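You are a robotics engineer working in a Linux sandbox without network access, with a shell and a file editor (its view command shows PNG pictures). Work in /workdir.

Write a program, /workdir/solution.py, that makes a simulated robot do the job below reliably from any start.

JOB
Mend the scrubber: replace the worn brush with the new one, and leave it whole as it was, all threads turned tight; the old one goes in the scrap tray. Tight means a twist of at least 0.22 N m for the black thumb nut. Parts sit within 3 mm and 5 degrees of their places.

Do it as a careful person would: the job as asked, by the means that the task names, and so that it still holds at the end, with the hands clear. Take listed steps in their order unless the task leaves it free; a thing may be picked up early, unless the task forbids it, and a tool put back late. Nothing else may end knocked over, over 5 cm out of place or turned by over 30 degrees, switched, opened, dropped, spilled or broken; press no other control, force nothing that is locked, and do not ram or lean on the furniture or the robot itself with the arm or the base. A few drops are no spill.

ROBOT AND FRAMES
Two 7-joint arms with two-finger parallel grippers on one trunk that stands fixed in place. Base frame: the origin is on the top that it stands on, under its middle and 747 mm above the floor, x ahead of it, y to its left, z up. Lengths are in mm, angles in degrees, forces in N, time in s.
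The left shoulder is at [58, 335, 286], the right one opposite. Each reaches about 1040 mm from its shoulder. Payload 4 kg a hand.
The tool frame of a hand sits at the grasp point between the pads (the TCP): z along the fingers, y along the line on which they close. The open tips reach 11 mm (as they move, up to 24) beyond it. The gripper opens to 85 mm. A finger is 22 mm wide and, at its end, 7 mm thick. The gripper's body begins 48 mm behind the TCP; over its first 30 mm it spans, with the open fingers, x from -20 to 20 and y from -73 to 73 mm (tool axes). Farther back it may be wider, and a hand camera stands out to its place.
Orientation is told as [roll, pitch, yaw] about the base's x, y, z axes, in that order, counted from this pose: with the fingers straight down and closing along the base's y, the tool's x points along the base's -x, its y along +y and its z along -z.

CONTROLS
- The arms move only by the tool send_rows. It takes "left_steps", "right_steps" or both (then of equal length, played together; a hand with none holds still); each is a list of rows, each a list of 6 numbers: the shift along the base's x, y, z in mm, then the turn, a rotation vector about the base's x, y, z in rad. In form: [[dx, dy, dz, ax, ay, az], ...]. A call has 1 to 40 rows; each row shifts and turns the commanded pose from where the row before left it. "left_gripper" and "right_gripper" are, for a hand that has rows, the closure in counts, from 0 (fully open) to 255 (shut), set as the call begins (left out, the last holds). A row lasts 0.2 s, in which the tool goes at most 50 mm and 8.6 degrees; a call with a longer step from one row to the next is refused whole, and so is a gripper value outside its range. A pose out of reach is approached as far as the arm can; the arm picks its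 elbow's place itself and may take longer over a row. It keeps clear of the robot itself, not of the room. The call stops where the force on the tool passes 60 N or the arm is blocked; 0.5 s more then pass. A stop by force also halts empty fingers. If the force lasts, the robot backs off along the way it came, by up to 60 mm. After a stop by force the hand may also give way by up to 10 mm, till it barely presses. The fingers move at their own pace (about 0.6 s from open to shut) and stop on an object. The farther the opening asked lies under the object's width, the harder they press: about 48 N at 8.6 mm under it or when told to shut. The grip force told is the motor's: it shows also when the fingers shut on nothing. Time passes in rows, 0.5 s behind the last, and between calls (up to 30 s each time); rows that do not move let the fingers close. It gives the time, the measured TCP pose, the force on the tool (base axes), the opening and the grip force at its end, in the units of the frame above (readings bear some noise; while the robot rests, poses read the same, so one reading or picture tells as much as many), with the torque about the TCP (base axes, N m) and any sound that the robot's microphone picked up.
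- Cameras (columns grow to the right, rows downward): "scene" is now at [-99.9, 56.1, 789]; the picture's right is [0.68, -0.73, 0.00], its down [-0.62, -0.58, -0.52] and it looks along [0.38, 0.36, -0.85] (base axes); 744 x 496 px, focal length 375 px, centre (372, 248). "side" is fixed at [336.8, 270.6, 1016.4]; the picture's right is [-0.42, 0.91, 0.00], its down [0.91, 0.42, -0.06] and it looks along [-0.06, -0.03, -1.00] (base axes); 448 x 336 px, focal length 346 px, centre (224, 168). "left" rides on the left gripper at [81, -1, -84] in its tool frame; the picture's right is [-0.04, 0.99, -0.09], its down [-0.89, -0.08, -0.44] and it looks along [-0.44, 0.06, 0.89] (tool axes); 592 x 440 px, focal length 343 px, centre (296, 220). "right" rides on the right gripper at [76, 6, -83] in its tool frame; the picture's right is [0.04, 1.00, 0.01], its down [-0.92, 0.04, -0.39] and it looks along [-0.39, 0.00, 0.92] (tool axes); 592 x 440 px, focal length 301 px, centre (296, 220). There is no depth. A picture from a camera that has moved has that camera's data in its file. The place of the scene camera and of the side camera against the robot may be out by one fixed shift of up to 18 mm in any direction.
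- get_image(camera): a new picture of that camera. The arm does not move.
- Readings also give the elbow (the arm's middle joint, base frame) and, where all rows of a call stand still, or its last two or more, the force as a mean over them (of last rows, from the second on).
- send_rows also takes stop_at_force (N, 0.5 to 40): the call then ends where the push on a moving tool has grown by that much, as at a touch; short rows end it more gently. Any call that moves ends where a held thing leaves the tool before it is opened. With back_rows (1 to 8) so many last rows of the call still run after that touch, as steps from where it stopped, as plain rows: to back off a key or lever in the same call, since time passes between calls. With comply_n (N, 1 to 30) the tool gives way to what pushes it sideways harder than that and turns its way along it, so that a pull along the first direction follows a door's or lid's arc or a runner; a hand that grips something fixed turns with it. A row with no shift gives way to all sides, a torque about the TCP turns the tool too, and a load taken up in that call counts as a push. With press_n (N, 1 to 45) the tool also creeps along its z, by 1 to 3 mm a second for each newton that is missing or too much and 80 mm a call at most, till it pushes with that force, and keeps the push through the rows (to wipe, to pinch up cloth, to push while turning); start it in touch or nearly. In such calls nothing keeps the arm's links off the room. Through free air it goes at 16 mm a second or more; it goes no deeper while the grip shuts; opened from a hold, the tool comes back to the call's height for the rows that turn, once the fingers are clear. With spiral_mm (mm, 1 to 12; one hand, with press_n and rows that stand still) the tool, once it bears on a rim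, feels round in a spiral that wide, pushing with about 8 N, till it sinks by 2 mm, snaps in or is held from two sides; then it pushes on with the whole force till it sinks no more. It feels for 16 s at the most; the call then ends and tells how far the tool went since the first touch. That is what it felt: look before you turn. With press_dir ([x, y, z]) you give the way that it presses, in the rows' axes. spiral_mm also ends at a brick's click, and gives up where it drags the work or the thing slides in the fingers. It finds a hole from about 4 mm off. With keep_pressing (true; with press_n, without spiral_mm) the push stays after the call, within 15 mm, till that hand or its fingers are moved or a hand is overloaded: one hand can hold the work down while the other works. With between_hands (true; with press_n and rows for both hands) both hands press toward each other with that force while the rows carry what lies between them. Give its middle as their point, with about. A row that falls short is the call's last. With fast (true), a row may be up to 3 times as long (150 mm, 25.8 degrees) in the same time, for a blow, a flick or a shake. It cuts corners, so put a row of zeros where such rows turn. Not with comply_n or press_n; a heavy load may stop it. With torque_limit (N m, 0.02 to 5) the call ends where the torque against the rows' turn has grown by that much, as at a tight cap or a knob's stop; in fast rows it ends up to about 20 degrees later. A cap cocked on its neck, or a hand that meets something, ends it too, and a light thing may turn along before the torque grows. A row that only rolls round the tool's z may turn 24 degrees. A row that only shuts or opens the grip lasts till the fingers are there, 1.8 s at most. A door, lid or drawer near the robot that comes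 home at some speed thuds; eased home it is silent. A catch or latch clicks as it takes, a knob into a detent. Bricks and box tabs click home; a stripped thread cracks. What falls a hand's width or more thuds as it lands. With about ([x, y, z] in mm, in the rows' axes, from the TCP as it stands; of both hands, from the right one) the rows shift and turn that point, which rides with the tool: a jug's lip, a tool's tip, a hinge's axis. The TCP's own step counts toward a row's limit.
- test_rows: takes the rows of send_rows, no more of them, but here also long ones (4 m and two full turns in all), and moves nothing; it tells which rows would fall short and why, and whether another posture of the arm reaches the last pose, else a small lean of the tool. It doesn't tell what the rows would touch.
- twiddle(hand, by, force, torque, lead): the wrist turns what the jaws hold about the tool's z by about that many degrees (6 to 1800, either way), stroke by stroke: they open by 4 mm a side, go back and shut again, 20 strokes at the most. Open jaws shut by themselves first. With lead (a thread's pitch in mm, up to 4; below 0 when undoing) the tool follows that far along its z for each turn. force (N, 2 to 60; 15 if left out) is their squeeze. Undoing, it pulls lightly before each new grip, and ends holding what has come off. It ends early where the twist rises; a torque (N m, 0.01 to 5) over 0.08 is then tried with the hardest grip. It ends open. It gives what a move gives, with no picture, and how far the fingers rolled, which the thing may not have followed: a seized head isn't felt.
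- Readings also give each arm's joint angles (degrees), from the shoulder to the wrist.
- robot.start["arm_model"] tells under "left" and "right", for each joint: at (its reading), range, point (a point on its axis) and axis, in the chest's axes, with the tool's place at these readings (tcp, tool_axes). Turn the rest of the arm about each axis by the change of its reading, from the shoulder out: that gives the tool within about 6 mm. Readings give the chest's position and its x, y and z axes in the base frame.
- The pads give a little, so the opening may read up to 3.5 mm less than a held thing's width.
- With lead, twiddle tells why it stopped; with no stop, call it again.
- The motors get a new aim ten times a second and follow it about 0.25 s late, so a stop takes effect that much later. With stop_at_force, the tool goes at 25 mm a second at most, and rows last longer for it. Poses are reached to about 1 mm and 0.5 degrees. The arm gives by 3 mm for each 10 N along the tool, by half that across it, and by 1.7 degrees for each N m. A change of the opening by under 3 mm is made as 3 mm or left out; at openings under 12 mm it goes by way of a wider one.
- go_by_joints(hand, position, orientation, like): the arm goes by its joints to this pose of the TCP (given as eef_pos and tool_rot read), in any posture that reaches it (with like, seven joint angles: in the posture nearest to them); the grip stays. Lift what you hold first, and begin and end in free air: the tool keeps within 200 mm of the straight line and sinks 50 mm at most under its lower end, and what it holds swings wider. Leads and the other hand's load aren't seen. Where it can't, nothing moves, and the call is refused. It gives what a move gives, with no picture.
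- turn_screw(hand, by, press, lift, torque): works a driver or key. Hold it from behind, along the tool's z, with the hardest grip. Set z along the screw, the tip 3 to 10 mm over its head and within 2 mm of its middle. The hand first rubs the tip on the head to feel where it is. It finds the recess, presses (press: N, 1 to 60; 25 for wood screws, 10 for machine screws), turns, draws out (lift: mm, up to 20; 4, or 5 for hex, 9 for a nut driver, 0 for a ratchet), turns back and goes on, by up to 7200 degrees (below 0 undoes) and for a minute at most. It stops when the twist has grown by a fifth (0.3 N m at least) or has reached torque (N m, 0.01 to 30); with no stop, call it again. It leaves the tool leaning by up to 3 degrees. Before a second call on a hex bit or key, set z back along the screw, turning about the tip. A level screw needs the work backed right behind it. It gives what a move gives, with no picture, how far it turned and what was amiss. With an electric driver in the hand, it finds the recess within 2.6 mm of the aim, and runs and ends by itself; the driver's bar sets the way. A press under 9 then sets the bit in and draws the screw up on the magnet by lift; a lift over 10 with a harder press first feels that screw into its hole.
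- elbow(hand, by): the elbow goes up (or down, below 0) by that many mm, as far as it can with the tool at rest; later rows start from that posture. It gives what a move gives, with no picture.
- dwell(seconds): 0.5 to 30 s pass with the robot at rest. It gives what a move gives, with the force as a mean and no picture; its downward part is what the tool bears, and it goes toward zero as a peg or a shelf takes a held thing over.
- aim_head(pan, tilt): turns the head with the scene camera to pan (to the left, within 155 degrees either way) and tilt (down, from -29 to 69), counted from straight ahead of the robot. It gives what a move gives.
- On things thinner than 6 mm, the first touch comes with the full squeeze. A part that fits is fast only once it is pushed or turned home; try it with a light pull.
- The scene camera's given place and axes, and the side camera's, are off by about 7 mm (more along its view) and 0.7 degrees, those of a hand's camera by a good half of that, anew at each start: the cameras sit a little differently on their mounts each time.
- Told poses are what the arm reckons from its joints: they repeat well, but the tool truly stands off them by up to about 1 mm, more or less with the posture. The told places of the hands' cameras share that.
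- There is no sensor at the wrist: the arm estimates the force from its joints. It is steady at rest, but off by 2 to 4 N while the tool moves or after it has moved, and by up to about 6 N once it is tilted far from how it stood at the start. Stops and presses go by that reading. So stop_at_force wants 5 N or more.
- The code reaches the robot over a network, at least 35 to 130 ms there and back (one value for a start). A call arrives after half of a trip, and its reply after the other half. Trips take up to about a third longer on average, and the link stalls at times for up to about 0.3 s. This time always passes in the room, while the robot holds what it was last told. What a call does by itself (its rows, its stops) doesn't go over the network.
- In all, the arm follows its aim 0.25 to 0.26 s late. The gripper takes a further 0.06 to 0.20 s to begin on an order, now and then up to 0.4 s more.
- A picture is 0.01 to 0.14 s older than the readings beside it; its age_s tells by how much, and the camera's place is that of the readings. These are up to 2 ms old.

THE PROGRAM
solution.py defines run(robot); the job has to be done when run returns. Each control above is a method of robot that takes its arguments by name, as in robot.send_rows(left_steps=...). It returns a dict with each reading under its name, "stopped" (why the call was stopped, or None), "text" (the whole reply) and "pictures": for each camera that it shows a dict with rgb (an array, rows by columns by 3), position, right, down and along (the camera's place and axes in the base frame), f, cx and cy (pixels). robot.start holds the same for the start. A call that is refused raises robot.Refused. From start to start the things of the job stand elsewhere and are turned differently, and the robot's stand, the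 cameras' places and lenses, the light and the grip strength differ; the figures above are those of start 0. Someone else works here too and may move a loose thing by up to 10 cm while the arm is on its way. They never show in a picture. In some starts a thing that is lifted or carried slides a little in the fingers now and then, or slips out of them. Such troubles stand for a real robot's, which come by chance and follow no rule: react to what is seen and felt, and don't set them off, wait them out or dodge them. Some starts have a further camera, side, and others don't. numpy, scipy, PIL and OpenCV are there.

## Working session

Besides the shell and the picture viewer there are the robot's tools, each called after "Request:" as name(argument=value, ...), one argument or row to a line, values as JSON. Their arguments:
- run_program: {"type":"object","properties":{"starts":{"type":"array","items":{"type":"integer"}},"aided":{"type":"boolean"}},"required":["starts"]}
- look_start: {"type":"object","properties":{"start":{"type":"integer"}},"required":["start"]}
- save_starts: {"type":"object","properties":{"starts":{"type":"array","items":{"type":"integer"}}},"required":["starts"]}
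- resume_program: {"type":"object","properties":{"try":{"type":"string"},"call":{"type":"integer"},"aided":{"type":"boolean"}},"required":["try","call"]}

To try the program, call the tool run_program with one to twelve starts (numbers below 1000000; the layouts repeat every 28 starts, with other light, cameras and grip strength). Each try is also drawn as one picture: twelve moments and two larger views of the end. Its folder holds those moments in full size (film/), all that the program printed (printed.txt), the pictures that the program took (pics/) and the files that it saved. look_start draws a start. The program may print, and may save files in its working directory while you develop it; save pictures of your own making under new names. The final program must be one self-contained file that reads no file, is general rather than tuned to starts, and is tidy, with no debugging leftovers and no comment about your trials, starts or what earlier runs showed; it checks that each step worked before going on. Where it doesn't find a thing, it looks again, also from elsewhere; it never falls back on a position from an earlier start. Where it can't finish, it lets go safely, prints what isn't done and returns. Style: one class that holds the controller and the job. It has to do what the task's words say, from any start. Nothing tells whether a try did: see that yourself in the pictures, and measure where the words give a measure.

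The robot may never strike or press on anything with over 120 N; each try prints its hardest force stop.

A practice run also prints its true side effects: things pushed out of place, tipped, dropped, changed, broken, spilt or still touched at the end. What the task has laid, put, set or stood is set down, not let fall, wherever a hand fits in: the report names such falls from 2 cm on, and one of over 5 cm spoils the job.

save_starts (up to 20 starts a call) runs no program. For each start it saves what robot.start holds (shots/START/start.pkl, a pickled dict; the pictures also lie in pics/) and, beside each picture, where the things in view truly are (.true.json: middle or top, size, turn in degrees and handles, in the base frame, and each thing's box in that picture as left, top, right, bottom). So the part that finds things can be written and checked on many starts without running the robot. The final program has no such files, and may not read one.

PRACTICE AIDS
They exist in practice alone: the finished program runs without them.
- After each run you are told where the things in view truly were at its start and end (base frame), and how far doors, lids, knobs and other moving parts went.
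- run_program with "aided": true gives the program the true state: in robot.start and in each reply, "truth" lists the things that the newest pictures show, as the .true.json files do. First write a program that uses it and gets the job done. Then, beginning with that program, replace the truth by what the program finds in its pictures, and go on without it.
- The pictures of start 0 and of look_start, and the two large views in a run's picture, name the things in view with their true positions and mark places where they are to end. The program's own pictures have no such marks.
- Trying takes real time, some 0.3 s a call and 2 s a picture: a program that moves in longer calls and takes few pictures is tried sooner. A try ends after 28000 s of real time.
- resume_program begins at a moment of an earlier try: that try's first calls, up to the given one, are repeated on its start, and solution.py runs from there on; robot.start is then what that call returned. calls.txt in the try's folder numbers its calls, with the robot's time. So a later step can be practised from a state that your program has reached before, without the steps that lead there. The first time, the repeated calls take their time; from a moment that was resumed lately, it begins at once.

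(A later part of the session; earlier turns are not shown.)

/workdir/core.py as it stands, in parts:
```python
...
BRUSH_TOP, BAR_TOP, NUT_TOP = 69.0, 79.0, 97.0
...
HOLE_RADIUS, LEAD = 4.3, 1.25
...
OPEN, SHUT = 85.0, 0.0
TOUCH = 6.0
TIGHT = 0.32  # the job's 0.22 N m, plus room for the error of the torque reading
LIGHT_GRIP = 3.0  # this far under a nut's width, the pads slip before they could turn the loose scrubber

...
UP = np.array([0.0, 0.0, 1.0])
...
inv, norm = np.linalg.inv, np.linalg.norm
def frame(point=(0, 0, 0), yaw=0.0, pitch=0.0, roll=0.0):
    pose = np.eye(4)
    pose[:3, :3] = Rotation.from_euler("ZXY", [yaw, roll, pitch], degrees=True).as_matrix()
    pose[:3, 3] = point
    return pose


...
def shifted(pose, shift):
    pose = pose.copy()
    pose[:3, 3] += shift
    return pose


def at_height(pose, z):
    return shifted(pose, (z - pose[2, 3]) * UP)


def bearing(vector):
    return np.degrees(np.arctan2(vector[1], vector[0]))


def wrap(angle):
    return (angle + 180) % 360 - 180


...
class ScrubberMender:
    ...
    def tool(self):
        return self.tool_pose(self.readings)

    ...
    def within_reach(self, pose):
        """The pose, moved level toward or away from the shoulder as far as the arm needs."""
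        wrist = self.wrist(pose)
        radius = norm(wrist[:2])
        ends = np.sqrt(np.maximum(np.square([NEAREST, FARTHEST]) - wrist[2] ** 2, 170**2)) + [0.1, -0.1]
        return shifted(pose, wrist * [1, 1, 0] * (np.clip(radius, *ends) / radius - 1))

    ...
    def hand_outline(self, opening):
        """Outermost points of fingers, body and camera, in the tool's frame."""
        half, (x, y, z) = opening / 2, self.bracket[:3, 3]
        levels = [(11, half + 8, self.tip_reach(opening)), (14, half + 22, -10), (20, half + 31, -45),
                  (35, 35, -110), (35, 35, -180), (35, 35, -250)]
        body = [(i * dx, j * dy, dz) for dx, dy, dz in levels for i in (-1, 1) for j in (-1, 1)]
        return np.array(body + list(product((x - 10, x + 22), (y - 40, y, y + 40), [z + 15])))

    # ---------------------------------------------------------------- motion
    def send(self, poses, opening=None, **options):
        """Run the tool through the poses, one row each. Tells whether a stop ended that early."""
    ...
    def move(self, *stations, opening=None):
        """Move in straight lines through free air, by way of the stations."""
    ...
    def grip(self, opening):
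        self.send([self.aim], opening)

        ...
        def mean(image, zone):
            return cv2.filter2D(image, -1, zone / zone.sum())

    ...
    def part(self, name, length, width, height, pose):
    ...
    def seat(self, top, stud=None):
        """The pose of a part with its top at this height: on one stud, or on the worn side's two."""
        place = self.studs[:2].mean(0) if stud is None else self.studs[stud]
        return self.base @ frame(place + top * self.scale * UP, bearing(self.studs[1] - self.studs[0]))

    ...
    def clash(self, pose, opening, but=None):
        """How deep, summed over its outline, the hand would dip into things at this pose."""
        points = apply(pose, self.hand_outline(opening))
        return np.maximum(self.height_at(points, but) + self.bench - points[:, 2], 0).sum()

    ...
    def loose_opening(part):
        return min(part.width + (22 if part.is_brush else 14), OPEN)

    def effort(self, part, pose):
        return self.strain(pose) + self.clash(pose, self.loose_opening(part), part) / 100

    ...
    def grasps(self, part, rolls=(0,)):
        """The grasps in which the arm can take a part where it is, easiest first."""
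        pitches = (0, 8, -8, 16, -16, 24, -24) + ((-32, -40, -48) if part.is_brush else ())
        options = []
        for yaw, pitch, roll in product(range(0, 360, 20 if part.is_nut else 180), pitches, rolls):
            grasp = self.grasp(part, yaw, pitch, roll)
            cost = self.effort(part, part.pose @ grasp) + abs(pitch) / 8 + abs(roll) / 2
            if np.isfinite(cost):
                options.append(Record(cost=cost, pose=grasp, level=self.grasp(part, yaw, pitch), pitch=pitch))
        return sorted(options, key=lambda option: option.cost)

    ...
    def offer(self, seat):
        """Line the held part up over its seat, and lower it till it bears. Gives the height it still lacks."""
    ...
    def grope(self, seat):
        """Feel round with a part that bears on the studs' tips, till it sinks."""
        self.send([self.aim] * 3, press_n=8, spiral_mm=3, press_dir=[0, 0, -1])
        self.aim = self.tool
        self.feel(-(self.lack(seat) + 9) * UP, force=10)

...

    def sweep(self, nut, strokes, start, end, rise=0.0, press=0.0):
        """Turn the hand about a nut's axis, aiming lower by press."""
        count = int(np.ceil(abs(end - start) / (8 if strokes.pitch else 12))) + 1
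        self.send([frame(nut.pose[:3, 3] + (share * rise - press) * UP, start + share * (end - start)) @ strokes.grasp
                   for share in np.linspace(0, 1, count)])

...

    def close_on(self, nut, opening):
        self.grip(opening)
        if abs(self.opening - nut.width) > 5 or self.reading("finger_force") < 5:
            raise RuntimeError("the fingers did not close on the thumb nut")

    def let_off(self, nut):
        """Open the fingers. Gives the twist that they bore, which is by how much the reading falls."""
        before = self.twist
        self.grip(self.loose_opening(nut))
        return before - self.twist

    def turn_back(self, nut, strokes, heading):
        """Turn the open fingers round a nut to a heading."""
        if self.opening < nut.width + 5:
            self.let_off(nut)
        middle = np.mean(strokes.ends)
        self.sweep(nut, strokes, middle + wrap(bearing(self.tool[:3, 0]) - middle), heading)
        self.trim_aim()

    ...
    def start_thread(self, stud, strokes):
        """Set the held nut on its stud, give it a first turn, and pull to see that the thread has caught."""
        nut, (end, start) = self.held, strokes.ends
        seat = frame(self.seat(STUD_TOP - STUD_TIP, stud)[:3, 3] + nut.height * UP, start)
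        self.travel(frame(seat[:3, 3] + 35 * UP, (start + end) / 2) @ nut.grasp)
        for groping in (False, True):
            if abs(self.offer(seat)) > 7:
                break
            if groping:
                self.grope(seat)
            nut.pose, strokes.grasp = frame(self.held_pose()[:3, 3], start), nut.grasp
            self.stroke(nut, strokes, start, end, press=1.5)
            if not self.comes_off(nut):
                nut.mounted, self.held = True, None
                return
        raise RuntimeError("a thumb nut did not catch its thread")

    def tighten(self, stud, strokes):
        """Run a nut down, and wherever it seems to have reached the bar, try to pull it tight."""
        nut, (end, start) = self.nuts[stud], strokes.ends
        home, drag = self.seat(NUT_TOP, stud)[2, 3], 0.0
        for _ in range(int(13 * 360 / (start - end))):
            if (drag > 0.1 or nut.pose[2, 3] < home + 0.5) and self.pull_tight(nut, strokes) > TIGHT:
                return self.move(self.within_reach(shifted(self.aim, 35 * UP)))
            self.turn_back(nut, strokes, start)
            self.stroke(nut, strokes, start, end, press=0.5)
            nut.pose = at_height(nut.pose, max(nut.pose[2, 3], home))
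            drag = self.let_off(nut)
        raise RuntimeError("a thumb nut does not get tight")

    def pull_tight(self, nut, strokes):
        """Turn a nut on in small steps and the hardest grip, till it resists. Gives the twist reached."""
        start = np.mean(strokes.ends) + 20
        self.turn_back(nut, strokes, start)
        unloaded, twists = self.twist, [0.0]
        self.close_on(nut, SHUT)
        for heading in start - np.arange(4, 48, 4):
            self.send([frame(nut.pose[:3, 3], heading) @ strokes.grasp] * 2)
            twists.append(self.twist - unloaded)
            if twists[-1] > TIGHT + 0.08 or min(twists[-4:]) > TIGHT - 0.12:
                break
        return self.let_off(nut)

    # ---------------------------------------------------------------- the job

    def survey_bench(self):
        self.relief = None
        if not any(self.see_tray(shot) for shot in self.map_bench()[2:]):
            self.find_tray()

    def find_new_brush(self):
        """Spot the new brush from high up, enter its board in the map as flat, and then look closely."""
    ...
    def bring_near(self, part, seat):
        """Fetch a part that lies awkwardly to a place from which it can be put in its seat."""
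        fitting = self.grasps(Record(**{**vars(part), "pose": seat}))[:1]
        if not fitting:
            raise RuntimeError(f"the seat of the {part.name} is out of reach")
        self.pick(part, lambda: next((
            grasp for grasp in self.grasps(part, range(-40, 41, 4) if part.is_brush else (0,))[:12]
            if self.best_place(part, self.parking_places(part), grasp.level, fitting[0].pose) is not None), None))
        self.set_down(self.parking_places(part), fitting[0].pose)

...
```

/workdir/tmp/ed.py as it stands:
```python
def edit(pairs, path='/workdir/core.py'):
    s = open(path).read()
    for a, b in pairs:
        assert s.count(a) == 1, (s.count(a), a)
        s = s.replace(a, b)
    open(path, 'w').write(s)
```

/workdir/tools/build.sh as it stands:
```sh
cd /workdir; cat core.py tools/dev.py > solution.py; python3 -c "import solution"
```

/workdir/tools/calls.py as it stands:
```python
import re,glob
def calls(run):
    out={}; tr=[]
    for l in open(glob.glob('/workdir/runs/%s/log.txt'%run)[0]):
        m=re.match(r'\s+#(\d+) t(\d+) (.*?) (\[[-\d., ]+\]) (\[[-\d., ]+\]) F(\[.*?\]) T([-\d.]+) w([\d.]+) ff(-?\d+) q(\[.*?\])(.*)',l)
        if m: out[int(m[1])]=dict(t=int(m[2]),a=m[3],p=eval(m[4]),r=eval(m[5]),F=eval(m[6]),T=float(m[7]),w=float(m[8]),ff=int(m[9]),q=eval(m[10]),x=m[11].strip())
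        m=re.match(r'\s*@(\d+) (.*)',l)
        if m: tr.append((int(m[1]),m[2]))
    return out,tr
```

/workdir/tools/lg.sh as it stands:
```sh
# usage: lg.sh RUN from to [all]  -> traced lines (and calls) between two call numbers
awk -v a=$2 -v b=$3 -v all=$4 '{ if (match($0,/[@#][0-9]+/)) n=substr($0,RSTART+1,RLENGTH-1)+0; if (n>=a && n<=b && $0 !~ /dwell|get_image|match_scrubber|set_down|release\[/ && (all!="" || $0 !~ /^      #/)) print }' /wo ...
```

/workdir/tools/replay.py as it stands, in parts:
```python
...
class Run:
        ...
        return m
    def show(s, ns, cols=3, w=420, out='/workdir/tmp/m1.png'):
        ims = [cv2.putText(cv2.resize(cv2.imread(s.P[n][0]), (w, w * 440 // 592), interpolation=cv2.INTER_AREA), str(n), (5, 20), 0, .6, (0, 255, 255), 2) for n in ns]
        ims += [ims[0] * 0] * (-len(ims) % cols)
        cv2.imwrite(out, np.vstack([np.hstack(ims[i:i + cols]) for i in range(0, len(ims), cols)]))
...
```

```bash
cd /workdir && W=105 sh tools/lg.sh 015_start70 572 592 1 | sed 's/ q\[.*//' ; W=105 sh tools/lg.sh 015_start70 436 445 1| sed 's/ q\[.*//';  W=105 sh tools/lg.sh 015_start70 625 650 1| sed 's/ q\[.*//' | grep -v go_by
```

```text
#572 t1030 [2] [461.1,-534.1,104.2] [-0.1,0.0,129.2] F[-0.7,-1.0,0.5] T-0.07 w27.9 ff54
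#573 t1031 [127,1] [461.1,-534.1,104.2] [-0.1,0.0,129.2] F[-0.7,-0.8,0.4] T-0.07 w42.9 ff0
@573 pull_tight[nut<461.5 -534.7 91.6 y73.1>,{cost=3.78 grasp=<-0.6 -0.1 12.6 y-0.0> pitch=0 ends=[-126.9
#574 t1034 [12] [461.9,-534.8,104.5] [-0.1,0.0,-106.8] F[-0.3,-0.6,0.5] T0.02 w42.9 ff0
#575 t1036 [178,1] [461.5,-534.7,104.4] [-0.2,0.0,-106.8] F[-1.2,-1.5,0.6] T-0.07 w27.6 ff16
#576 t1040 [18] [460.9,-534.1,103.2] [0.0,0.2,53.7] F[-2.5,-1.3,2.4] T0.28 w28.5 ff19
#577 t1041 [127,1] [461.2,-533.7,101.9] [0.1,0.2,53.0] F[-1.0,-1.5,-0.7] T-0.11 w42.9 ff0
#578 t1044 [12] [460.2,-534.2,104.2] [0.2,0.1,173.1] F[-0.3,0.3,0.8] T-0.01 w42.9 ff0
#579 t1046 [255,1] [460.2,-533.9,104.5] [0.0,-0.1,173.3] F[-1.7,2.2,-0.6] T0.09 w28.5 ff53
#580 t1047 [2] [460.8,-533.6,104.2] [-0.1,-0.1,169.7] F[0.1,3.9,1.4] T-0.06 w28.5 ff53
#581 t1048 [2] [461.0,-533.9,104.1] [-0.2,0.0,165.5] F[0.9,1.8,0.7] T-0.3 w28.5 ff54
#582 t1049 [2] [460.7,-534.3,104.1] [-0.3,0.0,161.4] F[-0.2,0.0,0.3] T-0.29 w28.5 ff53
#583 t1050 [2] [460.7,-534.2,104.0] [-0.3,0.1,157.5] F[-0.4,-1.9,1.2] T0.19 w28.5 ff54
#584 t1051 [2] [460.6,-534.1,103.9] [-0.4,0.1,153.4] F[0.1,5.5,1.1] T0.23 w28.5 ff54
#585 t1052 [2] [460.3,-534.3,103.8] [-0.4,0.1,149.6] F[1.2,2.0,1.4] T0.14 w28.5 ff53
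#586 t1053 [2] [460.6,-533.6,103.8] [-0.2,0.1,145.2] F[1.6,2.4,0.3] T0.17 w28.5 ff54
#587 t1054 [2] [460.5,-534.2,103.8] [-0.3,0.2,141.4] F[2.3,2.6,0.9] T0.15 w28.5 ff53
#588 t1055 [2] [460.4,-533.2,103.7] [-0.3,0.1,137.2] F[-0.3,1.8,1.7] T0.07 w28.5 ff54
#589 t1056 [2] [461.2,-533.8,103.5] [-0.4,0.1,133.4] F[1.2,3.1,2.2] T-0.13 w28.5 ff53
#590 t1057 [2] [460.9,-533.9,103.5] [-0.2,0.2,129.1] F[-0.2,0.6,0.9] T0.41 w28.5 ff53
#591 t1058 [127,1] [461.0,-534.0,103.5] [-0.2,0.2,129.1] F[0.0,0.8,0.0] T0.01 w43.2 ff0
@591 pull_tight[nut<461.2 -534.5 91.5 y73.1>,{cost=3.78 grasp=<-0.6 -0.1 12.6 y-0.0> pitch=0 ends=[-126.9
#592 t1059 [3] [460.5,-534.0,138.9] [-0.2,0.2,129.0] F[0.9,-0.2,0.3] T0.0 w43.2 ff0
@592 tighten[1,{cost=3.78 grasp=<-0.6 -0.1 12.6 y-0.0> pitch=0 ends=[-126.94,73.06]}] ->  
#436 t798 [127,1] [516.4,-453.0,104.8] [-0.2,0.2,141.1] F[-0.6,0.6,1.0] T-0.04 w43.2 ff0
@436 pull_tight[nut<516.5 -453.0 91.8 y85.0>,{cost=3.78 grasp=<-0.3 -0.1 12.6 y-0.0> pitch=0 ends=[-115.0
#437 t801 [12] [516.6,-452.9,104.7] [-0.1,0.2,-94.8] F[-1.0,-0.7,1.1] T0.04 w43.2 ff0
#438 t802 [178,1] [516.6,-452.9,104.6] [-0.1,-0.1,-94.9] F[-1.1,-0.7,1.3] T0.01 w28.5 ff16
#439 t806 [18] [516.9,-453.6,103.6] [0.0,-0.3,65.6] F[0.8,0.2,3.3] T0.31 w28.5 ff23
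#440 t807 [127,1] [516.4,-452.4,102.9] [0.2,0.2,65.0] F[0.0,-0.6,1.0] T0.05 w42.3 ff0
#441 t810 [11] [516.6,-453.4,104.1] [0.3,0.0,-174.9] F[0.8,1.2,1.9] T-0.06 w42.3 ff0
#442 t811 [255,1] [516.6,-452.9,104.6] [0.3,0.0,-174.7] F[0.2,3.0,1.2] T0.12 w28.5 ff54
#443 t812 [2] [517.7,-452.5,104.3] [0.2,0.2,-178.3] F[2.2,-0.8,0.8] T0.37 w28.5 ff54
#444 t813 [127,1] [516.8,-453.5,104.5] [-0.2,-0.1,-178.9] F[-0.2,-0.2,1.0] T-0.21 w43.2 ff0
@444 pull_tight[nut<516.7 -453.1 91.5 y85.0>,{cost=3.78 grasp=<-0.3 -0.1 12.6 y-0.0> pitch=0 ends=[-115.0
#445 t814 [3] [516.0,-453.2,139.1] [-0.2,-0.1,-178.9] F[-0.4,-0.6,-0.7] T-0.08 w43.2 ff0
@445 tighten[0,{cost=3.78 grasp=<-0.3 -0.1 12.6 y-0.0> pitch=0 ends=[-115.04,84.96]}] ->  
#625 t1103 [6.0,7] [620.1,-669.9,104.7] [0.2,0.0,148.8] F[0.6,-0.3,2.7] T0.13 w43.2 ff0
#626 t1104 [3] [620.4,-669.9,104.8] [0.4,0.0,168.8] F[-0.8,0.2,1.3] T0.07 w43.2 ff0
#627 t1105 [255,1] [620.3,-669.8,104.9] [0.3,0.0,168.7] F[-1.2,-0.6,0.5] T-0.05 w28.5 ff54
#628 t1106 [2] [620.4,-670.2,104.9] [0.2,0.1,164.9] F[-0.5,-2.7,0.3] T-0.12 w28.5 ff54
#629 t1107 [2] [620.5,-669.9,104.8] [0.2,0.0,160.8] F[-0.5,-3.3,0.5] T-0.05 w28.5 ff54
#630 t1108 [2] [620.7,-669.9,104.6] [0.3,0.1,157.0] F[0.3,-2.5,0.7] T0.26 w28.5 ff54
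#631 t1109 [2] [620.8,-670.2,104.6] [0.2,-0.3,153.0] F[-0.9,-0.4,0.1] T0.29 w28.5 ff54
#632 t1110 [2] [620.4,-670.1,104.6] [0.2,-0.3,149.1] F[-1.4,-1.4,0.3] T0.6 w28.5 ff54
#633 t1111 [127,1] [620.5,-670.0,104.7] [0.2,-0.3,149.0] F[-1.0,-0.3,-0.1] T0.06 w43.2 ff0
@633 pull_tight[nut<620.4 -669.6 91.7 y-37.4>,{cost=3.78 grasp=<0.0 0.0 12.7 y0.0> pitch=0 ends=[-131.19,
#634 t1112 [2] [620.9,-669.5,140.2] [0.2,-0.2,149.0] F[-1.5,-1.4,0.0] T-0.03 w43.2 ff0
@634 tighten[2,{cost=3.78 grasp=<0.0 0.0 12.7 y0.0> pitch=0 ends=[-131.19,68.81]}] ->  
@634 Done: check that the third nut is tight.
@634 plan_strokes[3] -> {cost=11.32 grasp=<0.0 0.0 12.7 y0.0> pitch=0 ends=[1.29,91.29]} 
#636 t1118 [75,2] [528.3,-705.1,154.0] [0.0,-0.1,-133.4] F[0.4,0.0,0.0] T0.15 w60.0 ff0
@638 see_part[nut<528.0 -705.3 91.4 y-37.4>,8] -> True nut<527.2 -703.3 91.4 y-37.4>
#639 t1121 [127,2] [526.9,-703.6,122.3] [0.0,-0.1,-133.4] F[-0.2,-0.4,1.1] T-0.08 w43.2 ff0
#640 t1123 [6.0,7] [526.9,-703.4,103.7] [0.0,-0.1,-133.4] F[0.6,-1.1,1.2] T0.09 w43.2 ff0
#641 t1124 [3] [526.6,-703.7,104.2] [0.1,0.2,-113.5] F[0.2,0.0,0.8] T0.09 w43.2 ff0
#642 t1125 [255,1] [526.4,-703.6,104.1] [0.1,0.2,-113.6] F[-2.3,0.3,4.4] T0.05 w27.6 ff54
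#643 t1126 [2] [526.6,-703.6,104.1] [0.1,0.2,-117.8] F[-4.9,0.4,3.1] T0.09 w27.6 ff53
#644 t1127 [2] [526.7,-703.4,104.1] [0.0,0.2,-121.5] F[0.5,-1.5,1.0] T0.11 w27.6 ff53
#645 t1128 [2] [526.6,-703.3,104.0] [-0.3,0.2,-125.6] F[-4.4,0.0,0.2] T0.28 w27.6 ff54
#646 t1129 [2] [526.6,-703.3,103.9] [-0.4,0.1,-129.4] F[-2.2,-1.9,0.8] T0.31 w27.6 ff54
#647 t1130 [2] [526.9,-703.2,103.8] [-0.4,0.1,-133.1] F[-6.8,1.4,2.0] T0.38 w27.6 ff55
#648 t1131 [2] [526.6,-702.9,103.8] [-0.4,0.2,-137.2] F[-3.5,1.0,2.7] T0.41 w27.6 ff54
#649 t1132 [2] [526.6,-702.8,103.8] [-0.2,0.2,-141.1] F[-2.7,-1.2,0.7] T0.58 w27.6 ff54
#650 t1134 [127,1] [526.8,-703.1,103.8] [-0.2,0.1,-141.3] F[-0.6,0.3,1.4] T-0.01 w42.3 ff0
@650 pull_tight[nut<527.2 -703.3 91.4 y-37.4>,{cost=11.32 grasp=<0.0 0.0 12.7 y0.0> pitch=0 ends=[1.29,91
```

```bash
cd /workdir && cat > tools/pulls.py <<'E'
import sys; sys.path.insert(0,'/workdir/tools')
from calls import calls
for run in sys.argv[1:]:
    C,tr=calls(run); print(run)
    for n,l in tr:
        if l.startswith('pull_tight') and abs(float(l.split('-> ')[1]))>0.12:
            k=n-1
            while not C[k]['a'].startswith('[255'): k-=1
            pre='light ff%d drop %.2f'%(C[k-3]['ff'],C[k-3]['T']-C[k-2]['T']) if k-3 in C and C[k-3]['ff']>5 else 'fresh'
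            print('  @%d %s | open %.2f shut %.2f |'%(n,pre,C[k-1]['T'],C[k]['T']),*['%.2f'%C[j]['T'] for j in range(k+1,n) if j in C],'| open %.2f'%C[n]['T'])
E
python3 tools/pulls.py 015_start{56,89,70,32,35,48} | sed 's/0\././g'
```

```text
015_start56
  @492 light ff18 drop -.01 | open .02 shut .20 | .44 | open -.02
  @588 light ff19 drop .26 | open .02 shut .09 | .15 .51 | open .02
  @617 fresh | open .05 shut .15 | .33 .02 .16 .43 .43 .72 | open .14
  @631 fresh | open .04 shut .08 | .37 .10 .44 .46 | open .05
015_start89
  @453 light ff17 drop .35 | open -.02 shut -.29 | .64 | open -.13
  @549 light ff18 drop .28 | open -.12 shut -.49 | .28 .48 | open -.08
  @576 fresh | open -.10 shut -.06 | -.41 -.44 .00 -.15 .59 | open -.14
  @592 fresh | open -.02 shut .05 | -.34 .14 .38 -.57 -.38 .49 | open -.07
015_start70
  @444 light ff23 drop .26 | open -.06 shut .12 | .37 | open -.21
  @531 light ff20 drop .16 | open .03 shut .03 | -.08 -.06 -.05 .18 -.06 .02 .03 .04 -.07 .04 -.11 | open .06
  @591 light ff19 drop .39 | open -.01 shut .09 | -.06 -.30 -.29 .19 .23 .14 .17 .15 .07 -.13 .41 | open .01
  @633 fresh | open .07 shut -.05 | -.12 -.05 .26 .29 .60 | open .06
  @650 fresh | open .09 shut .05 | .09 .11 .28 .31 .38 .41 .58 | open -.01
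015_start32
  @542 light ff25 drop .40 | open -.15 shut .21 | .29 | open -.04
  @653 light ff24 drop .46 | open .01 shut .47 | -.23 .02 .15 .29 1.10 | open -.11
  @680 light ff26 drop .25 | open -.33 shut -.22 | .67 | open -.09
  @695 light ff27 drop .58 | open -.11 shut -.36 | .58 | open -.06
015_start35
  @557 light ff18 drop .38 | open .04 shut .32 | .34 .39 .82 | open .19
  @669 light ff17 drop .43 | open .02 shut -.01 | .51 | open -.05
  @696 fresh | open -.13 shut .07 | -.12 -.09 -.26 .15 .41 | open -.07
  @710 fresh | open -.06 shut .05 | -.15 -.23 -.41 .40 | open -.06
015_start48
  @430 light ff23 drop .43 | open -.07 shut .42 | .20 .71 | open -.02
  @520 light ff19 drop -.01 | open -.05 shut -.03 | -.12 -.10 -.08 -.23 -.14 -.17 -.19 -.21 -.01 -.08 .02 | open -.12
  @528 light ff23 drop .40 | open -.17 shut -.02 | .34 | open -.03
  @559 fresh | open -.09 shut -.06 | .12 .17 -.06 -.12 -.38 -.04 -.23 .58 | open -.15
  @573 fresh | open -.03 shut -.11 | -.10 -.16 -.11 .56 | open -.02
```

```bash
cd /workdir
for s in 35 70 32; do echo == $s; W=150 sh tools/lg.sh 015_start$s 230 720 | grep -E "see_held|Mishap|pick|offer|grope|Done: fit"; done | sed -E 's/,\.\] ->  (nut|clamp bar|worn brush|new brush)/ >/'
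```

```text
== 35
@246 pick[worn brush<453.4 457.0 62.7 y-58.1> ><453.4 457.0 62.7 y-58.1> grasp<-0.1 6.9 0.1 y0.0>
@274 pick[new brush<815.8 740.2 60.9 y153.1> ><815.7 740.3 61.1 y153.2> grasp<13.2 12.9 -6.6 y180.0 t40.0>
@299 see_held[3] ->  moved<-0.3 -0.4 0.0 y0.0>
@300 pick[new brush<745.8 544.5 53.2 y118.8> ><746.2 544.1 52.3 y118.7> grasp<0.0 13.3 -2.2 y-0.0>
@308 see_held[1.20] ->  moved<0.4 0.1 0.0 y-0.1>
@313 offer[<453.5 457.1 62.7 y-57.9>] -> 0.60 
@315 Done: fit the new brush.
@330 see_held[3] ->  moved<0.3 -0.1 0.0 y-0.1>
@331 pick[clamp bar<570.2 346.0 4.6 y19.5> ><570.3 346.1 4.7 y19.5> grasp<-0.5 0.1 16.4 y0.1>
@336 see_held[1.20] ->  moved<-0.4 -0.0 -0.0 y-0.1>
@340 offer[<453.3 457.0 72.7 y-57.9>] -> 0.52 
@342 Done: fit the clamp bar.
@362 Mishap: the nut does not sit in the fingers as it should.
@393 Mishap: the nut does not sit in the fingers as it should.
@420 Mishap: the nut does not sit in the fingers as it should.
@447 Mishap: the nut does not sit in the fingers as it should.
@474 see_held[3] ->  moved<-0.7 0.0 -0.0 y-0.0>
@475 pick[nut<385.5 444.0 12.2 y40.2> ><385.4 444.2 12.2 y40.2> grasp<0.8 -0.0 13.1 y-20.0>
@480 see_held[1.20] ->  moved<-0.4 0.1 0.0 y-0.0>
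@485 offer[<425.9 500.8 98.5 y125.0>] -> 2.69 
@493 see_held[1.20] ->  moved<0.4 -0.1 -0.0 y-0.0>
@497 offer[<425.9 500.8 98.5 y125.0>] -> -1.90 
@499 grope[<425.9 500.8 98.5 y125.0>] ->  
@568 Done: fit and tighten the first nut.
@584 see_held[3] ->  moved<-0.8 -0.0 0.0 y0.0>
@585 pick[nut<353.9 494.0 12.2 y20.0> ><353.9 494.0 12.2 y20.0> grasp<0.3 0.0 13.0 y0.0>
@590 see_held[1.20] ->  moved<-0.2 -0.3 0.0 y0.0>
@596 offer[<480.0 414.0 98.5 y111.3>] -> 2.60 
@605 see_held[1.20] ->  moved<0.0 -0.2 -0.0 y0.0>
@611 offer[<480.0 414.0 98.5 y111.3>] -> 2.40 
@613 grope[<480.0 414.0 98.5 y111.3>] ->  
@680 Done: fit and tighten the second nut.
== 70
@238 pick[clamp bar<490.6 -494.9 74.4 y-121.7> ><490.6 -494.9 74.4 y-121.7> grasp<-0.1 0.0 17.5 y180.0>
@260 pick[worn brush<490.7 -494.8 64.8 y-121.8> ><490.7 -494.8 64.8 y-121.8> grasp<-0.4 6.7 -0.5 y180.0>
@303 see_held[3] ->  moved<-0.2 0.3 0.0 y0.0>
@304 pick[new brush<832.6 -691.8 61.9 y-26.9> ><832.6 -692.1 62.5 y-26.9> grasp<-11.4 12.1 -5.2 y0.0 t32.0>
@310 see_held[1.20] ->  moved<-0.1 -0.3 0.0 y0.0>
@313 offer[<490.4 -495.4 64.8 y-121.8>] -> -0.25 
@315 Done: fit the new brush.
@331 see_held[3] ->  moved<-0.1 -0.3 0.0 y-0.1>
@332 pick[clamp bar<579.3 -361.2 8.1 y140.1> ><579.3 -361.3 8.2 y140.2> grasp<0.4 0.3 18.1 y-179.9>
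@337 see_held[1.20] ->  moved<-0.4 0.2 0.0 y0.0>
@341 offer[<490.6 -495.4 74.4 y-121.8>] -> -0.24 
@343 Done: fit the clamp bar.
@360 see_held[3] ->  moved<-0.0 0.1 -0.0 y0.0>
@361 pick[nut<421.5 -476.6 16.2 y-39.9> ><421.6 -476.3 16.2 y-39.9> grasp<0.1 -0.1 12.6 y20.0>
@366 see_held[1.20] ->  moved<0.3 -0.1 0.0 y0.0>
@370 offer[<516.9 -452.9 99.1 y85.0>] -> -1.11 
@455 Done: fit and tighten the first nut.
@472 Mishap: the nut does not sit in the fingers as it should.
@499 see_held[3] ->  moved<0.1 0.6 0.0 y0.0>
@500 pick[nut<428.7 -463.7 16.2 y-59.6> ><428.5 -463.7 16.2 y-59.6> grasp<-0.5 -0.6 12.6 y40.0>
@505 see_held[1.20] ->  moved<-0.1 -0.0 0.0 y-0.0>
@507 offer[<461.2 -534.1 99.1 y73.1>] -> -1.32 
@602 Done: fit and tighten the second nut.
== 32
@268 pick[clamp bar<282.4 -280.7 78.0 y-177.0> ><282.4 -280.7 78.0 y-177.0> grasp<-4.3 0.0 17.1 y180.0 t8.0>
@270 Mishap: the clamp bar slipped out of the fingers.
@311 see_held[3] ->  moved<0.4 0.5 0.0 y0.1>
@312 pick[clamp bar<356.2 -92.0 3.7 y138.8 t0.9> ><400.3 -17.4 4.3 y157.2> grasp<0.2 -0.5 15.9 y179.9>
@337 pick[worn brush<282.3 -280.8 67.3 y-176.9> ><282.3 -280.8 67.3 y-176.9> grasp<-3.3 7.5 -1.0 y180.0 t8.0>
@383 see_held[3] ->  moved<0.7 0.3 0.0 y0.0>
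@384 pick[new brush<321.1 -687.1 63.1 y42.6> ><321.1 -687.0 63.0 y42.6> grasp<-3.3 13.7 -3.0 y180.0 t8.0>
@391 Mishap: the new brush does not sit in the fingers as it should.
@423 see_held[3] ->  moved<-0.0 0.2 0.0 y0.0>
@424 pick[new brush<458.9 24.6 55.6 y119.8> ><458.9 24.8 55.7 y119.7> grasp<-3.0 13.8 -3.3 y180.0 t8.0>
@430 see_held[1.20] ->  moved<-0.1 -0.2 -0.0 y0.0>
@433 offer[<282.4 -280.6 67.3 y-176.8>] -> 0.55 
@435 Done: fit the new brush.
@458 see_held[3] ->  moved<0.1 0.2 0.0 y0.3>
@459 pick[clamp bar<384.8 -9.0 4.0 y119.9> ><384.6 -8.9 4.1 y119.9> grasp<3.0 -0.2 17.1 y-0.3 t8.0>
@465 see_held[1.20] ->  moved<-0.0 -0.4 0.0 y-0.1>
@467 offer[<282.6 -280.6 78.0 y3.1>] -> 0.60 
@469 Done: fit the clamp bar.
@487 see_held[3] ->  moved<-1.3 -0.0 0.0 y0.0>
@488 pick[nut<378.2 -190.6 12.3 y39.8> ><378.5 -190.4 12.3 y39.8> grasp<1.1 0.0 12.6 y0.0>
@493 see_held[1.20] ->  moved<0.3 0.2 0.0 y0.0>
@496 offer[<338.5 -277.7 106.1 y110.6>] -> -1.56 
@554 Done: fit and tighten the first nut.
@571 see_held[3] ->  moved<-1.0 -0.3 0.0 y-0.0>
@572 pick[nut<374.5 -100.3 12.3 y20.0> ><374.4 -100.9 12.3 y20.0> grasp<9.7 3.6 10.4 y20.0 t24.0>
@578 see_held[1.20] ->  moved<0.1 -0.2 0.0 y-0.0>
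@583 offer[<225.4 -283.6 106.1 y85.7>] -> -1.24 
@666 Done: fit and tighten the second nut.
```

```bash
cd /workdir && python3 - <<'E'
import sys; sys.path.insert(0,'tools')
from replay import *
ims=[]
for run,ns in (('015_start35',(362,393,474)),('015_start70',(472,)),('015_start32',(383,391))):
    r=Run(run)
    for n in ns: ims.append(cv2.putText(cv2.imread(r.P[n][0])[150:440,120:480].copy(),run[-2:]+' '+str(n),(5,20),0,.6,(0,255,255),2))
cv2.imwrite('tmp/m1.png',np.vstack([np.hstack(ims[:3]),np.hstack(ims[3:])]))
E
W=150 sh tools/lg.sh 015_start35 355 364 1;  W=190 sh tools/lg.sh 015_start32 266 273 1; W=150 sh tools/lg.sh 015_start32 384 392 1
```

```text
#355 t635 [124,3] [385.4,442.2,43.1] [0.3,0.1,-140.3] F[-0.5,-0.7,0.6] T0.16 w43.7 ff0 q[-20,32,0,126,-1,22,-20] 
#356 t636 [2] [385.4,442.3,43.1] [0.3,0.1,-140.3] F[-0.5,-0.8,0.7] T0.15 w43.7 ff0 q[-20,32,0,126,-1,22,-20] 
#357 t637 [2] [385.5,442.1,43.0] [-0.2,0.1,-139.8] F[-0.9,0.1,-0.1] T0.13 w43.7 ff0 q[-19,32,1,125,0,23,-21] 
#358 t638 [2] [385.5,442.9,43.1] [-0.2,0.1,-139.8] F[-1.7,0.1,0.3] T0.08 w43.7 ff0 q[-19,32,1,125,0,23,-20] 
#359 t640 [6.0,7] [385.9,443.0,23.8] [-0.2,0.1,-139.8] F[-2.4,0.5,2.0] T0.01 w43.2 ff0 q[-19,35,1,126,-1,19,-20] 
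#360 t641 [255,1] [386.2,442.9,25.3] [-0.2,-0.1,-139.8] F[-1.0,-1.6,4.0] T-0.01 w29.3 ff46 q[-19,35,1,126,-1,20,-20] 
@362 Mishap: the nut does not sit in the fingers as it should.
@362 best_place[nut<385.4 442.9 12.2 y40.0>,.,<0.6 0.0 13.1 y0.0>] -> <385.3 443.8 12.2 y20.0> 
#363 t644 [6] [385.5,442.8,146.1] [-0.1,-0.2,-139.9] F[-2.1,1.9,0.8] T0.0 w29.3 ff46 q[-18,18,1,119,0,43,-20] 
#364 t646 go_by_joints [385.9,444.1,147.0] [0.0,-0.2,-160.0] F[-2.6,1.0,0.0] T-0.07 w29.3 ff46 q[-20,18,0,119,0,43,0] 
#266 t504 [6.0,6] [286.5,-280.8,94.9] [-0.5,-7.9,-177.0] F[-2.4,-0.3,1.3] T-0.02 w42.3 ff0 q[8,19,-2,135,-1,34,-6] 
#267 t506 [255,1] [286.7,-280.8,95.1] [-0.5,-7.9,-177.0] F[-1.5,-0.2,1.2] T-0.02 w28.1 ff90 q[8,19,-2,135,-2,34,-6] 
#268 t508 [12,8] [286.2,-280.4,126.1] [-0.5,-7.9,-177.0] F[-1.9,-1.2,-2.5] T-0.09 w28.1 ff91 q[8,14,-2,133,-2,41,-6] 
@268 pick[clamp bar<282.4 -280.7 78.0 y-177.0>,.] ->  clamp bar<282.4 -280.7 78.0 y-177.0> grasp<-4.3 0.0 17.1 y180.0 t8.0>
@268 best_place[clamp bar<282.4 -280.7 78.0 y-177.0>,.,<-4.3 0.0 17.1 y180.0 t8.0>] -> <384.9 -9.6 3.7 y120.0> 
#269 t509 [2] [286.1,-280.9,150.5] [-0.5,-7.9,-177.0] F[-1.3,-1.1,-2.7] T-0.05 w28.1 ff91 q[8,10,-2,130,-2,47,-6] 
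#270 t513 go_by_joints [359.2,-94.7,151.1] [-0.2,-7.1,138.8] F[-1.6,0.7,-2.2] T-0.19 w0.0 ff68 q[32,22,0,111,-9,49,-67] ['heard: thud','stopped: the held thing left the tool']
@270 Mishap: the clamp bar slipped out of the fingers.
#271 t514 [213,1] [359.2,-95.0,151.2] [-0.2,-7.1,138.8] F[-1.5,1.0,-2.2] T-0.18 w13.9 ff0 q[32,22,0,111,-9,49,-67] 
#272 t515 [3] [359.6,-95.1,201.3] [-0.2,-7.1,138.8] F[-2.2,-2.0,-2.6] T-0.19 w13.9 ff0 q[33,18,1,106,-8,58,-69] 
@272 let_go[] ->  
#273 t519 go_by_joints [310.3,-278.0,184.7] [-6.0,1.6,167.7] F[-0.4,0.8,-0.7] T-0.12 w13.9 ff0 q[10,1,5,132,-8,44,-12] 
#384 t701 [2] [309.4,-677.8,79.9] [0.1,-8.1,42.8] F[-0.5,-1.1,-4.7] T-0.16 w55.9 ff88 q[-61,35,-2,107,-11,41,-69] 
@384 pick[new brush<321.1 -687.1 63.1 y42.6>,.] ->  new brush<321.1 -687.0 63.0 y42.6> grasp<-3.3 13.7 -3.0 y180.0 t8.0>
#385 t703 [6] [309.9,-678.5,182.3] [0.1,-8.1,42.8] F[-1.4,0.1,-4.0] T-0.19 w55.9 ff88 q[-61,25,-1,100,-9,58,-72] 
#386 t706 go_by_joints [297.8,-486.0,181.9] [-0.2,-2.8,112.8] F[-0.1,-1.4,-4.6] T-0.08 w55.9 ff88 q[-36,9,-1,123,-2,50,-31] 
#387 t707 go_by_joints [291.2,-371.0,181.9] [1.3,-5.2,155.0] F[-2.0,-0.9,-4.1] T0.0 w55.9 ff88 q[-14,5,-4,128,0,52,-15] 
#388 t709 go_by_joints [286.5,-294.5,181.6] [-0.2,-7.9,-176.8] F[-2.6,0.7,-4.9] T-0.05 w55.9 ff88 q[8,6,0,128,-1,54,-4] 
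#389 t710 [3] [286.4,-294.8,155.3] [0.2,-8.1,-177.0] F[-0.4,0.0,-3.0] T0.11 w55.9 ff88 q[8,9,0,130,-1,48,-4] 
@391 Mishap: the new brush does not sit in the fingers as it should.
@391 best_place[new brush<321.1 -687.0 63.0 y42.6>,.,<-3.3 13.7 -3.0 y180.0 t8.0>] -> <458.3 24.1 55.4 y120.0> 
#392 t712 [3] [286.4,-294.3,182.9] [0.2,-8.1,-177.0] F[-1.0,-0.6,-3.8] T-0.15 w55.9 ff89 q[8,6,0,127,-1,55,-4] 
```

View /workdir/tmp/m1.png

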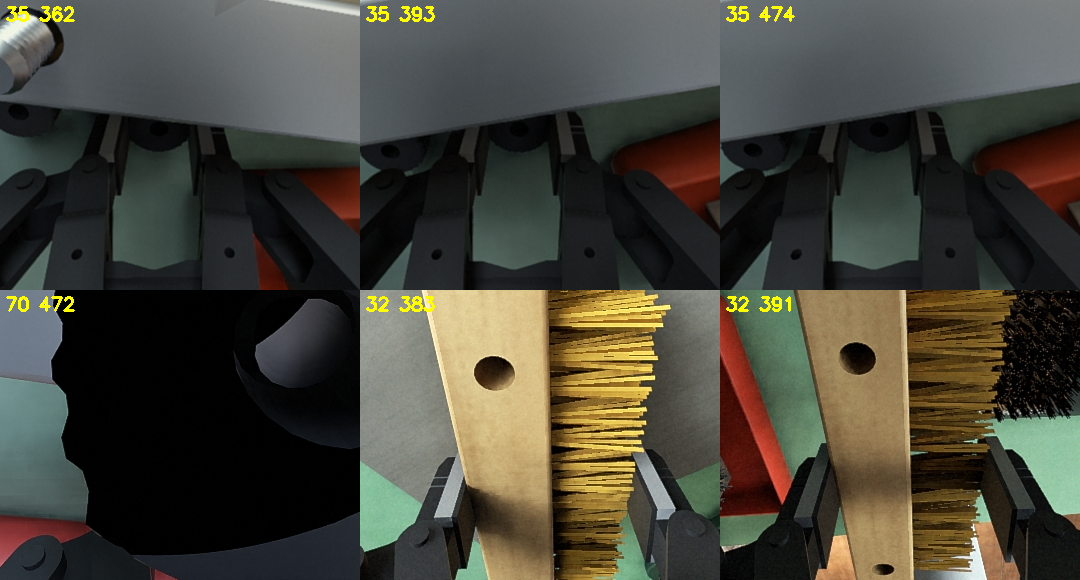

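```bash
cd /workdir/tmp && cat > e22.py <<'E'
from ed import edit
src=open('/workdir/core.py').read()
def between(a,b): return a+src.split(a)[1].split(b)[0]
edit([
('''TIGHT = 0.32  # the job's 0.22 N m, plus room for the error of the torque reading
LIGHT_GRIP = 3.0 ''','''TIGHT = 0.32  # the job's 0.22 N m, plus room for the error of the torque reading
LIGHT_GRIP = 2.5 '''),
('''        """Outermost points of fingers, body and camera, in the tool's frame."""''',
 '''        """Outermost points of fingers, body and camera, and the camera's line of sight, in the tool's frame."""'''),
('''        return np.array(body + list(product((x - 10, x + 22), (y - 40, y, y + 40), [z + 15])))
''','''        sight = np.linspace([x, y, z + 15], [0, 0, 20], 5)[1:-1]
        return np.array([*body, *product((x - 10, x + 22), (y - 40, y, y + 40), [z + 15]), *sight])
'''),
('''            cost = self.effort(part, part.pose @ grasp) + abs(pitch) / 8 + abs(roll) / 2
''','''            cost = self.effort(part, part.pose @ grasp) + abs(pitch) / 8 + abs(roll) / 2
            if not part.mounted:
                cost += self.clash(part.pose @ grasp, self.loose_opening(part), part) / 12
'''),
('''Record(**{**vars(part), "pose": seat}))''','''Record(**{**vars(part), "pose": seat, "mounted": True}))'''),
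(between('    def sweep(','    def close_on('),
'''    def sweep(self, nut, strokes, start, end, rise=0.0, press=0.0, **options):
        """Turn the hand about a nut's axis, aiming lower by press."""
        count = int(np.ceil(abs(end - start) / (8 if strokes.pitch else 12))) + 1
        self.send([frame(nut.pose[:3, 3] + (share * rise - press) * UP, start + share * (end - start)) @ strokes.grasp
                   for share in np.linspace(0, 1, count)], **options)

    def heading_in(self, strokes):
        middle = np.mean(strokes.ends)
        return middle + wrap(bearing(self.tool[:3, 0]) - middle)

    def stroke(self, nut, strokes, start, end, press=0.0):
        """Turn a nut in a light grip, and learn its true axis from how the hand is led. Tells whether it resisted."""
        self.close_on(nut, nut.width - LIGHT_GRIP)
        before = self.tool @ inv(strokes.grasp)
        self.sweep(nut, strokes, start, end, LEAD * (end - start) / 360, press, torque_limit=TIGHT + 0.04)
        after, turned = self.tool @ inv(strokes.grasp), self.heading_in(strokes) - start
        if abs(turned) > 80:
            turn = frame(yaw=turned)[:2, :2]
            axis = np.linalg.solve(np.eye(2) - turn, after[:2, 3] - turn @ before[:2, 3])
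            nut.pose = shifted(nut.pose, np.append((axis - nut.pose[:2, 3]).clip(-3, 3) * 0.7, 0))
        nut.pose = shifted(nut.pose, LEAD * turned / 360 * UP)
        return bool(self.readings["stopped"])

'''),
('''        middle = np.mean(strokes.ends)
        self.sweep(nut, strokes, middle + wrap(bearing(self.tool[:3, 0]) - middle), heading)
''','''        self.sweep(nut, strokes, self.heading_in(strokes), heading)
'''),
(between('    def tighten(','    # ---------------------------------------------------------------- the job'),
'''    def tighten(self, stud, strokes):
        """Run a nut down, and wherever it seems to have reached the bar, try to pull it tight."""
        nut, (end, start) = self.nuts[stud], strokes.ends
        home, resisted = self.seat(NUT_TOP, stud)[2, 3], False
        for _ in range(int(14 * 360 / (start - end))):
            if (resisted or nut.pose[2, 3] < home + 0.8) and self.pull_tight(nut, strokes) > TIGHT - 0.04:
                return self.move(self.within_reach(shifted(self.aim, 35 * UP)))
            self.turn_back(nut, strokes, start)
            resisted = self.stroke(nut, strokes, start, end, press=0.5)
            resisted |= abs(self.let_off(nut)) > 0.12
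            nut.pose = at_height(nut.pose, max(nut.pose[2, 3], home))
        raise RuntimeError("a thumb nut does not get tight")

    def pull_tight(self, nut, strokes):
        """Ease a nut on in small steps and the hardest grip. Gives the highest twist that it bore twice."""
        start = np.mean(strokes.ends) + 10
        self.turn_back(nut, strokes, start)
        unloaded, twists = self.twist, np.array([self.twist])
        self.close_on(nut, SHUT)
        for step in range(1, 13):
            self.send([frame(nut.pose[:3, 3], start - 1.5 * step) @ strokes.grasp] * 2)
            twists = np.append(twists, self.twist)
            second, highest = np.sort(abs(twists - unloaded))[-2:]
            if second > TIGHT or step > 4 and highest < TIGHT / 2:
                break
        self.let_off(nut)
        return np.sort(abs(twists - (unloaded + self.twist) / 2))[-2]

'''),
('''        for groping in (False, True):
            if abs(self.offer(seat)) > 7:
                break
            if groping:
                self.grope(seat)
''','''        for allowed in (2.0, 0.0, 0.0):
            lack = self.offer(seat)
            if abs(lack) > 7:
                break
            if lack > allowed:
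                self.grope(seat)
'''),
])
E
python3 e22.py; cd ..; sh tools/build.sh
```

```text
(no output)
```

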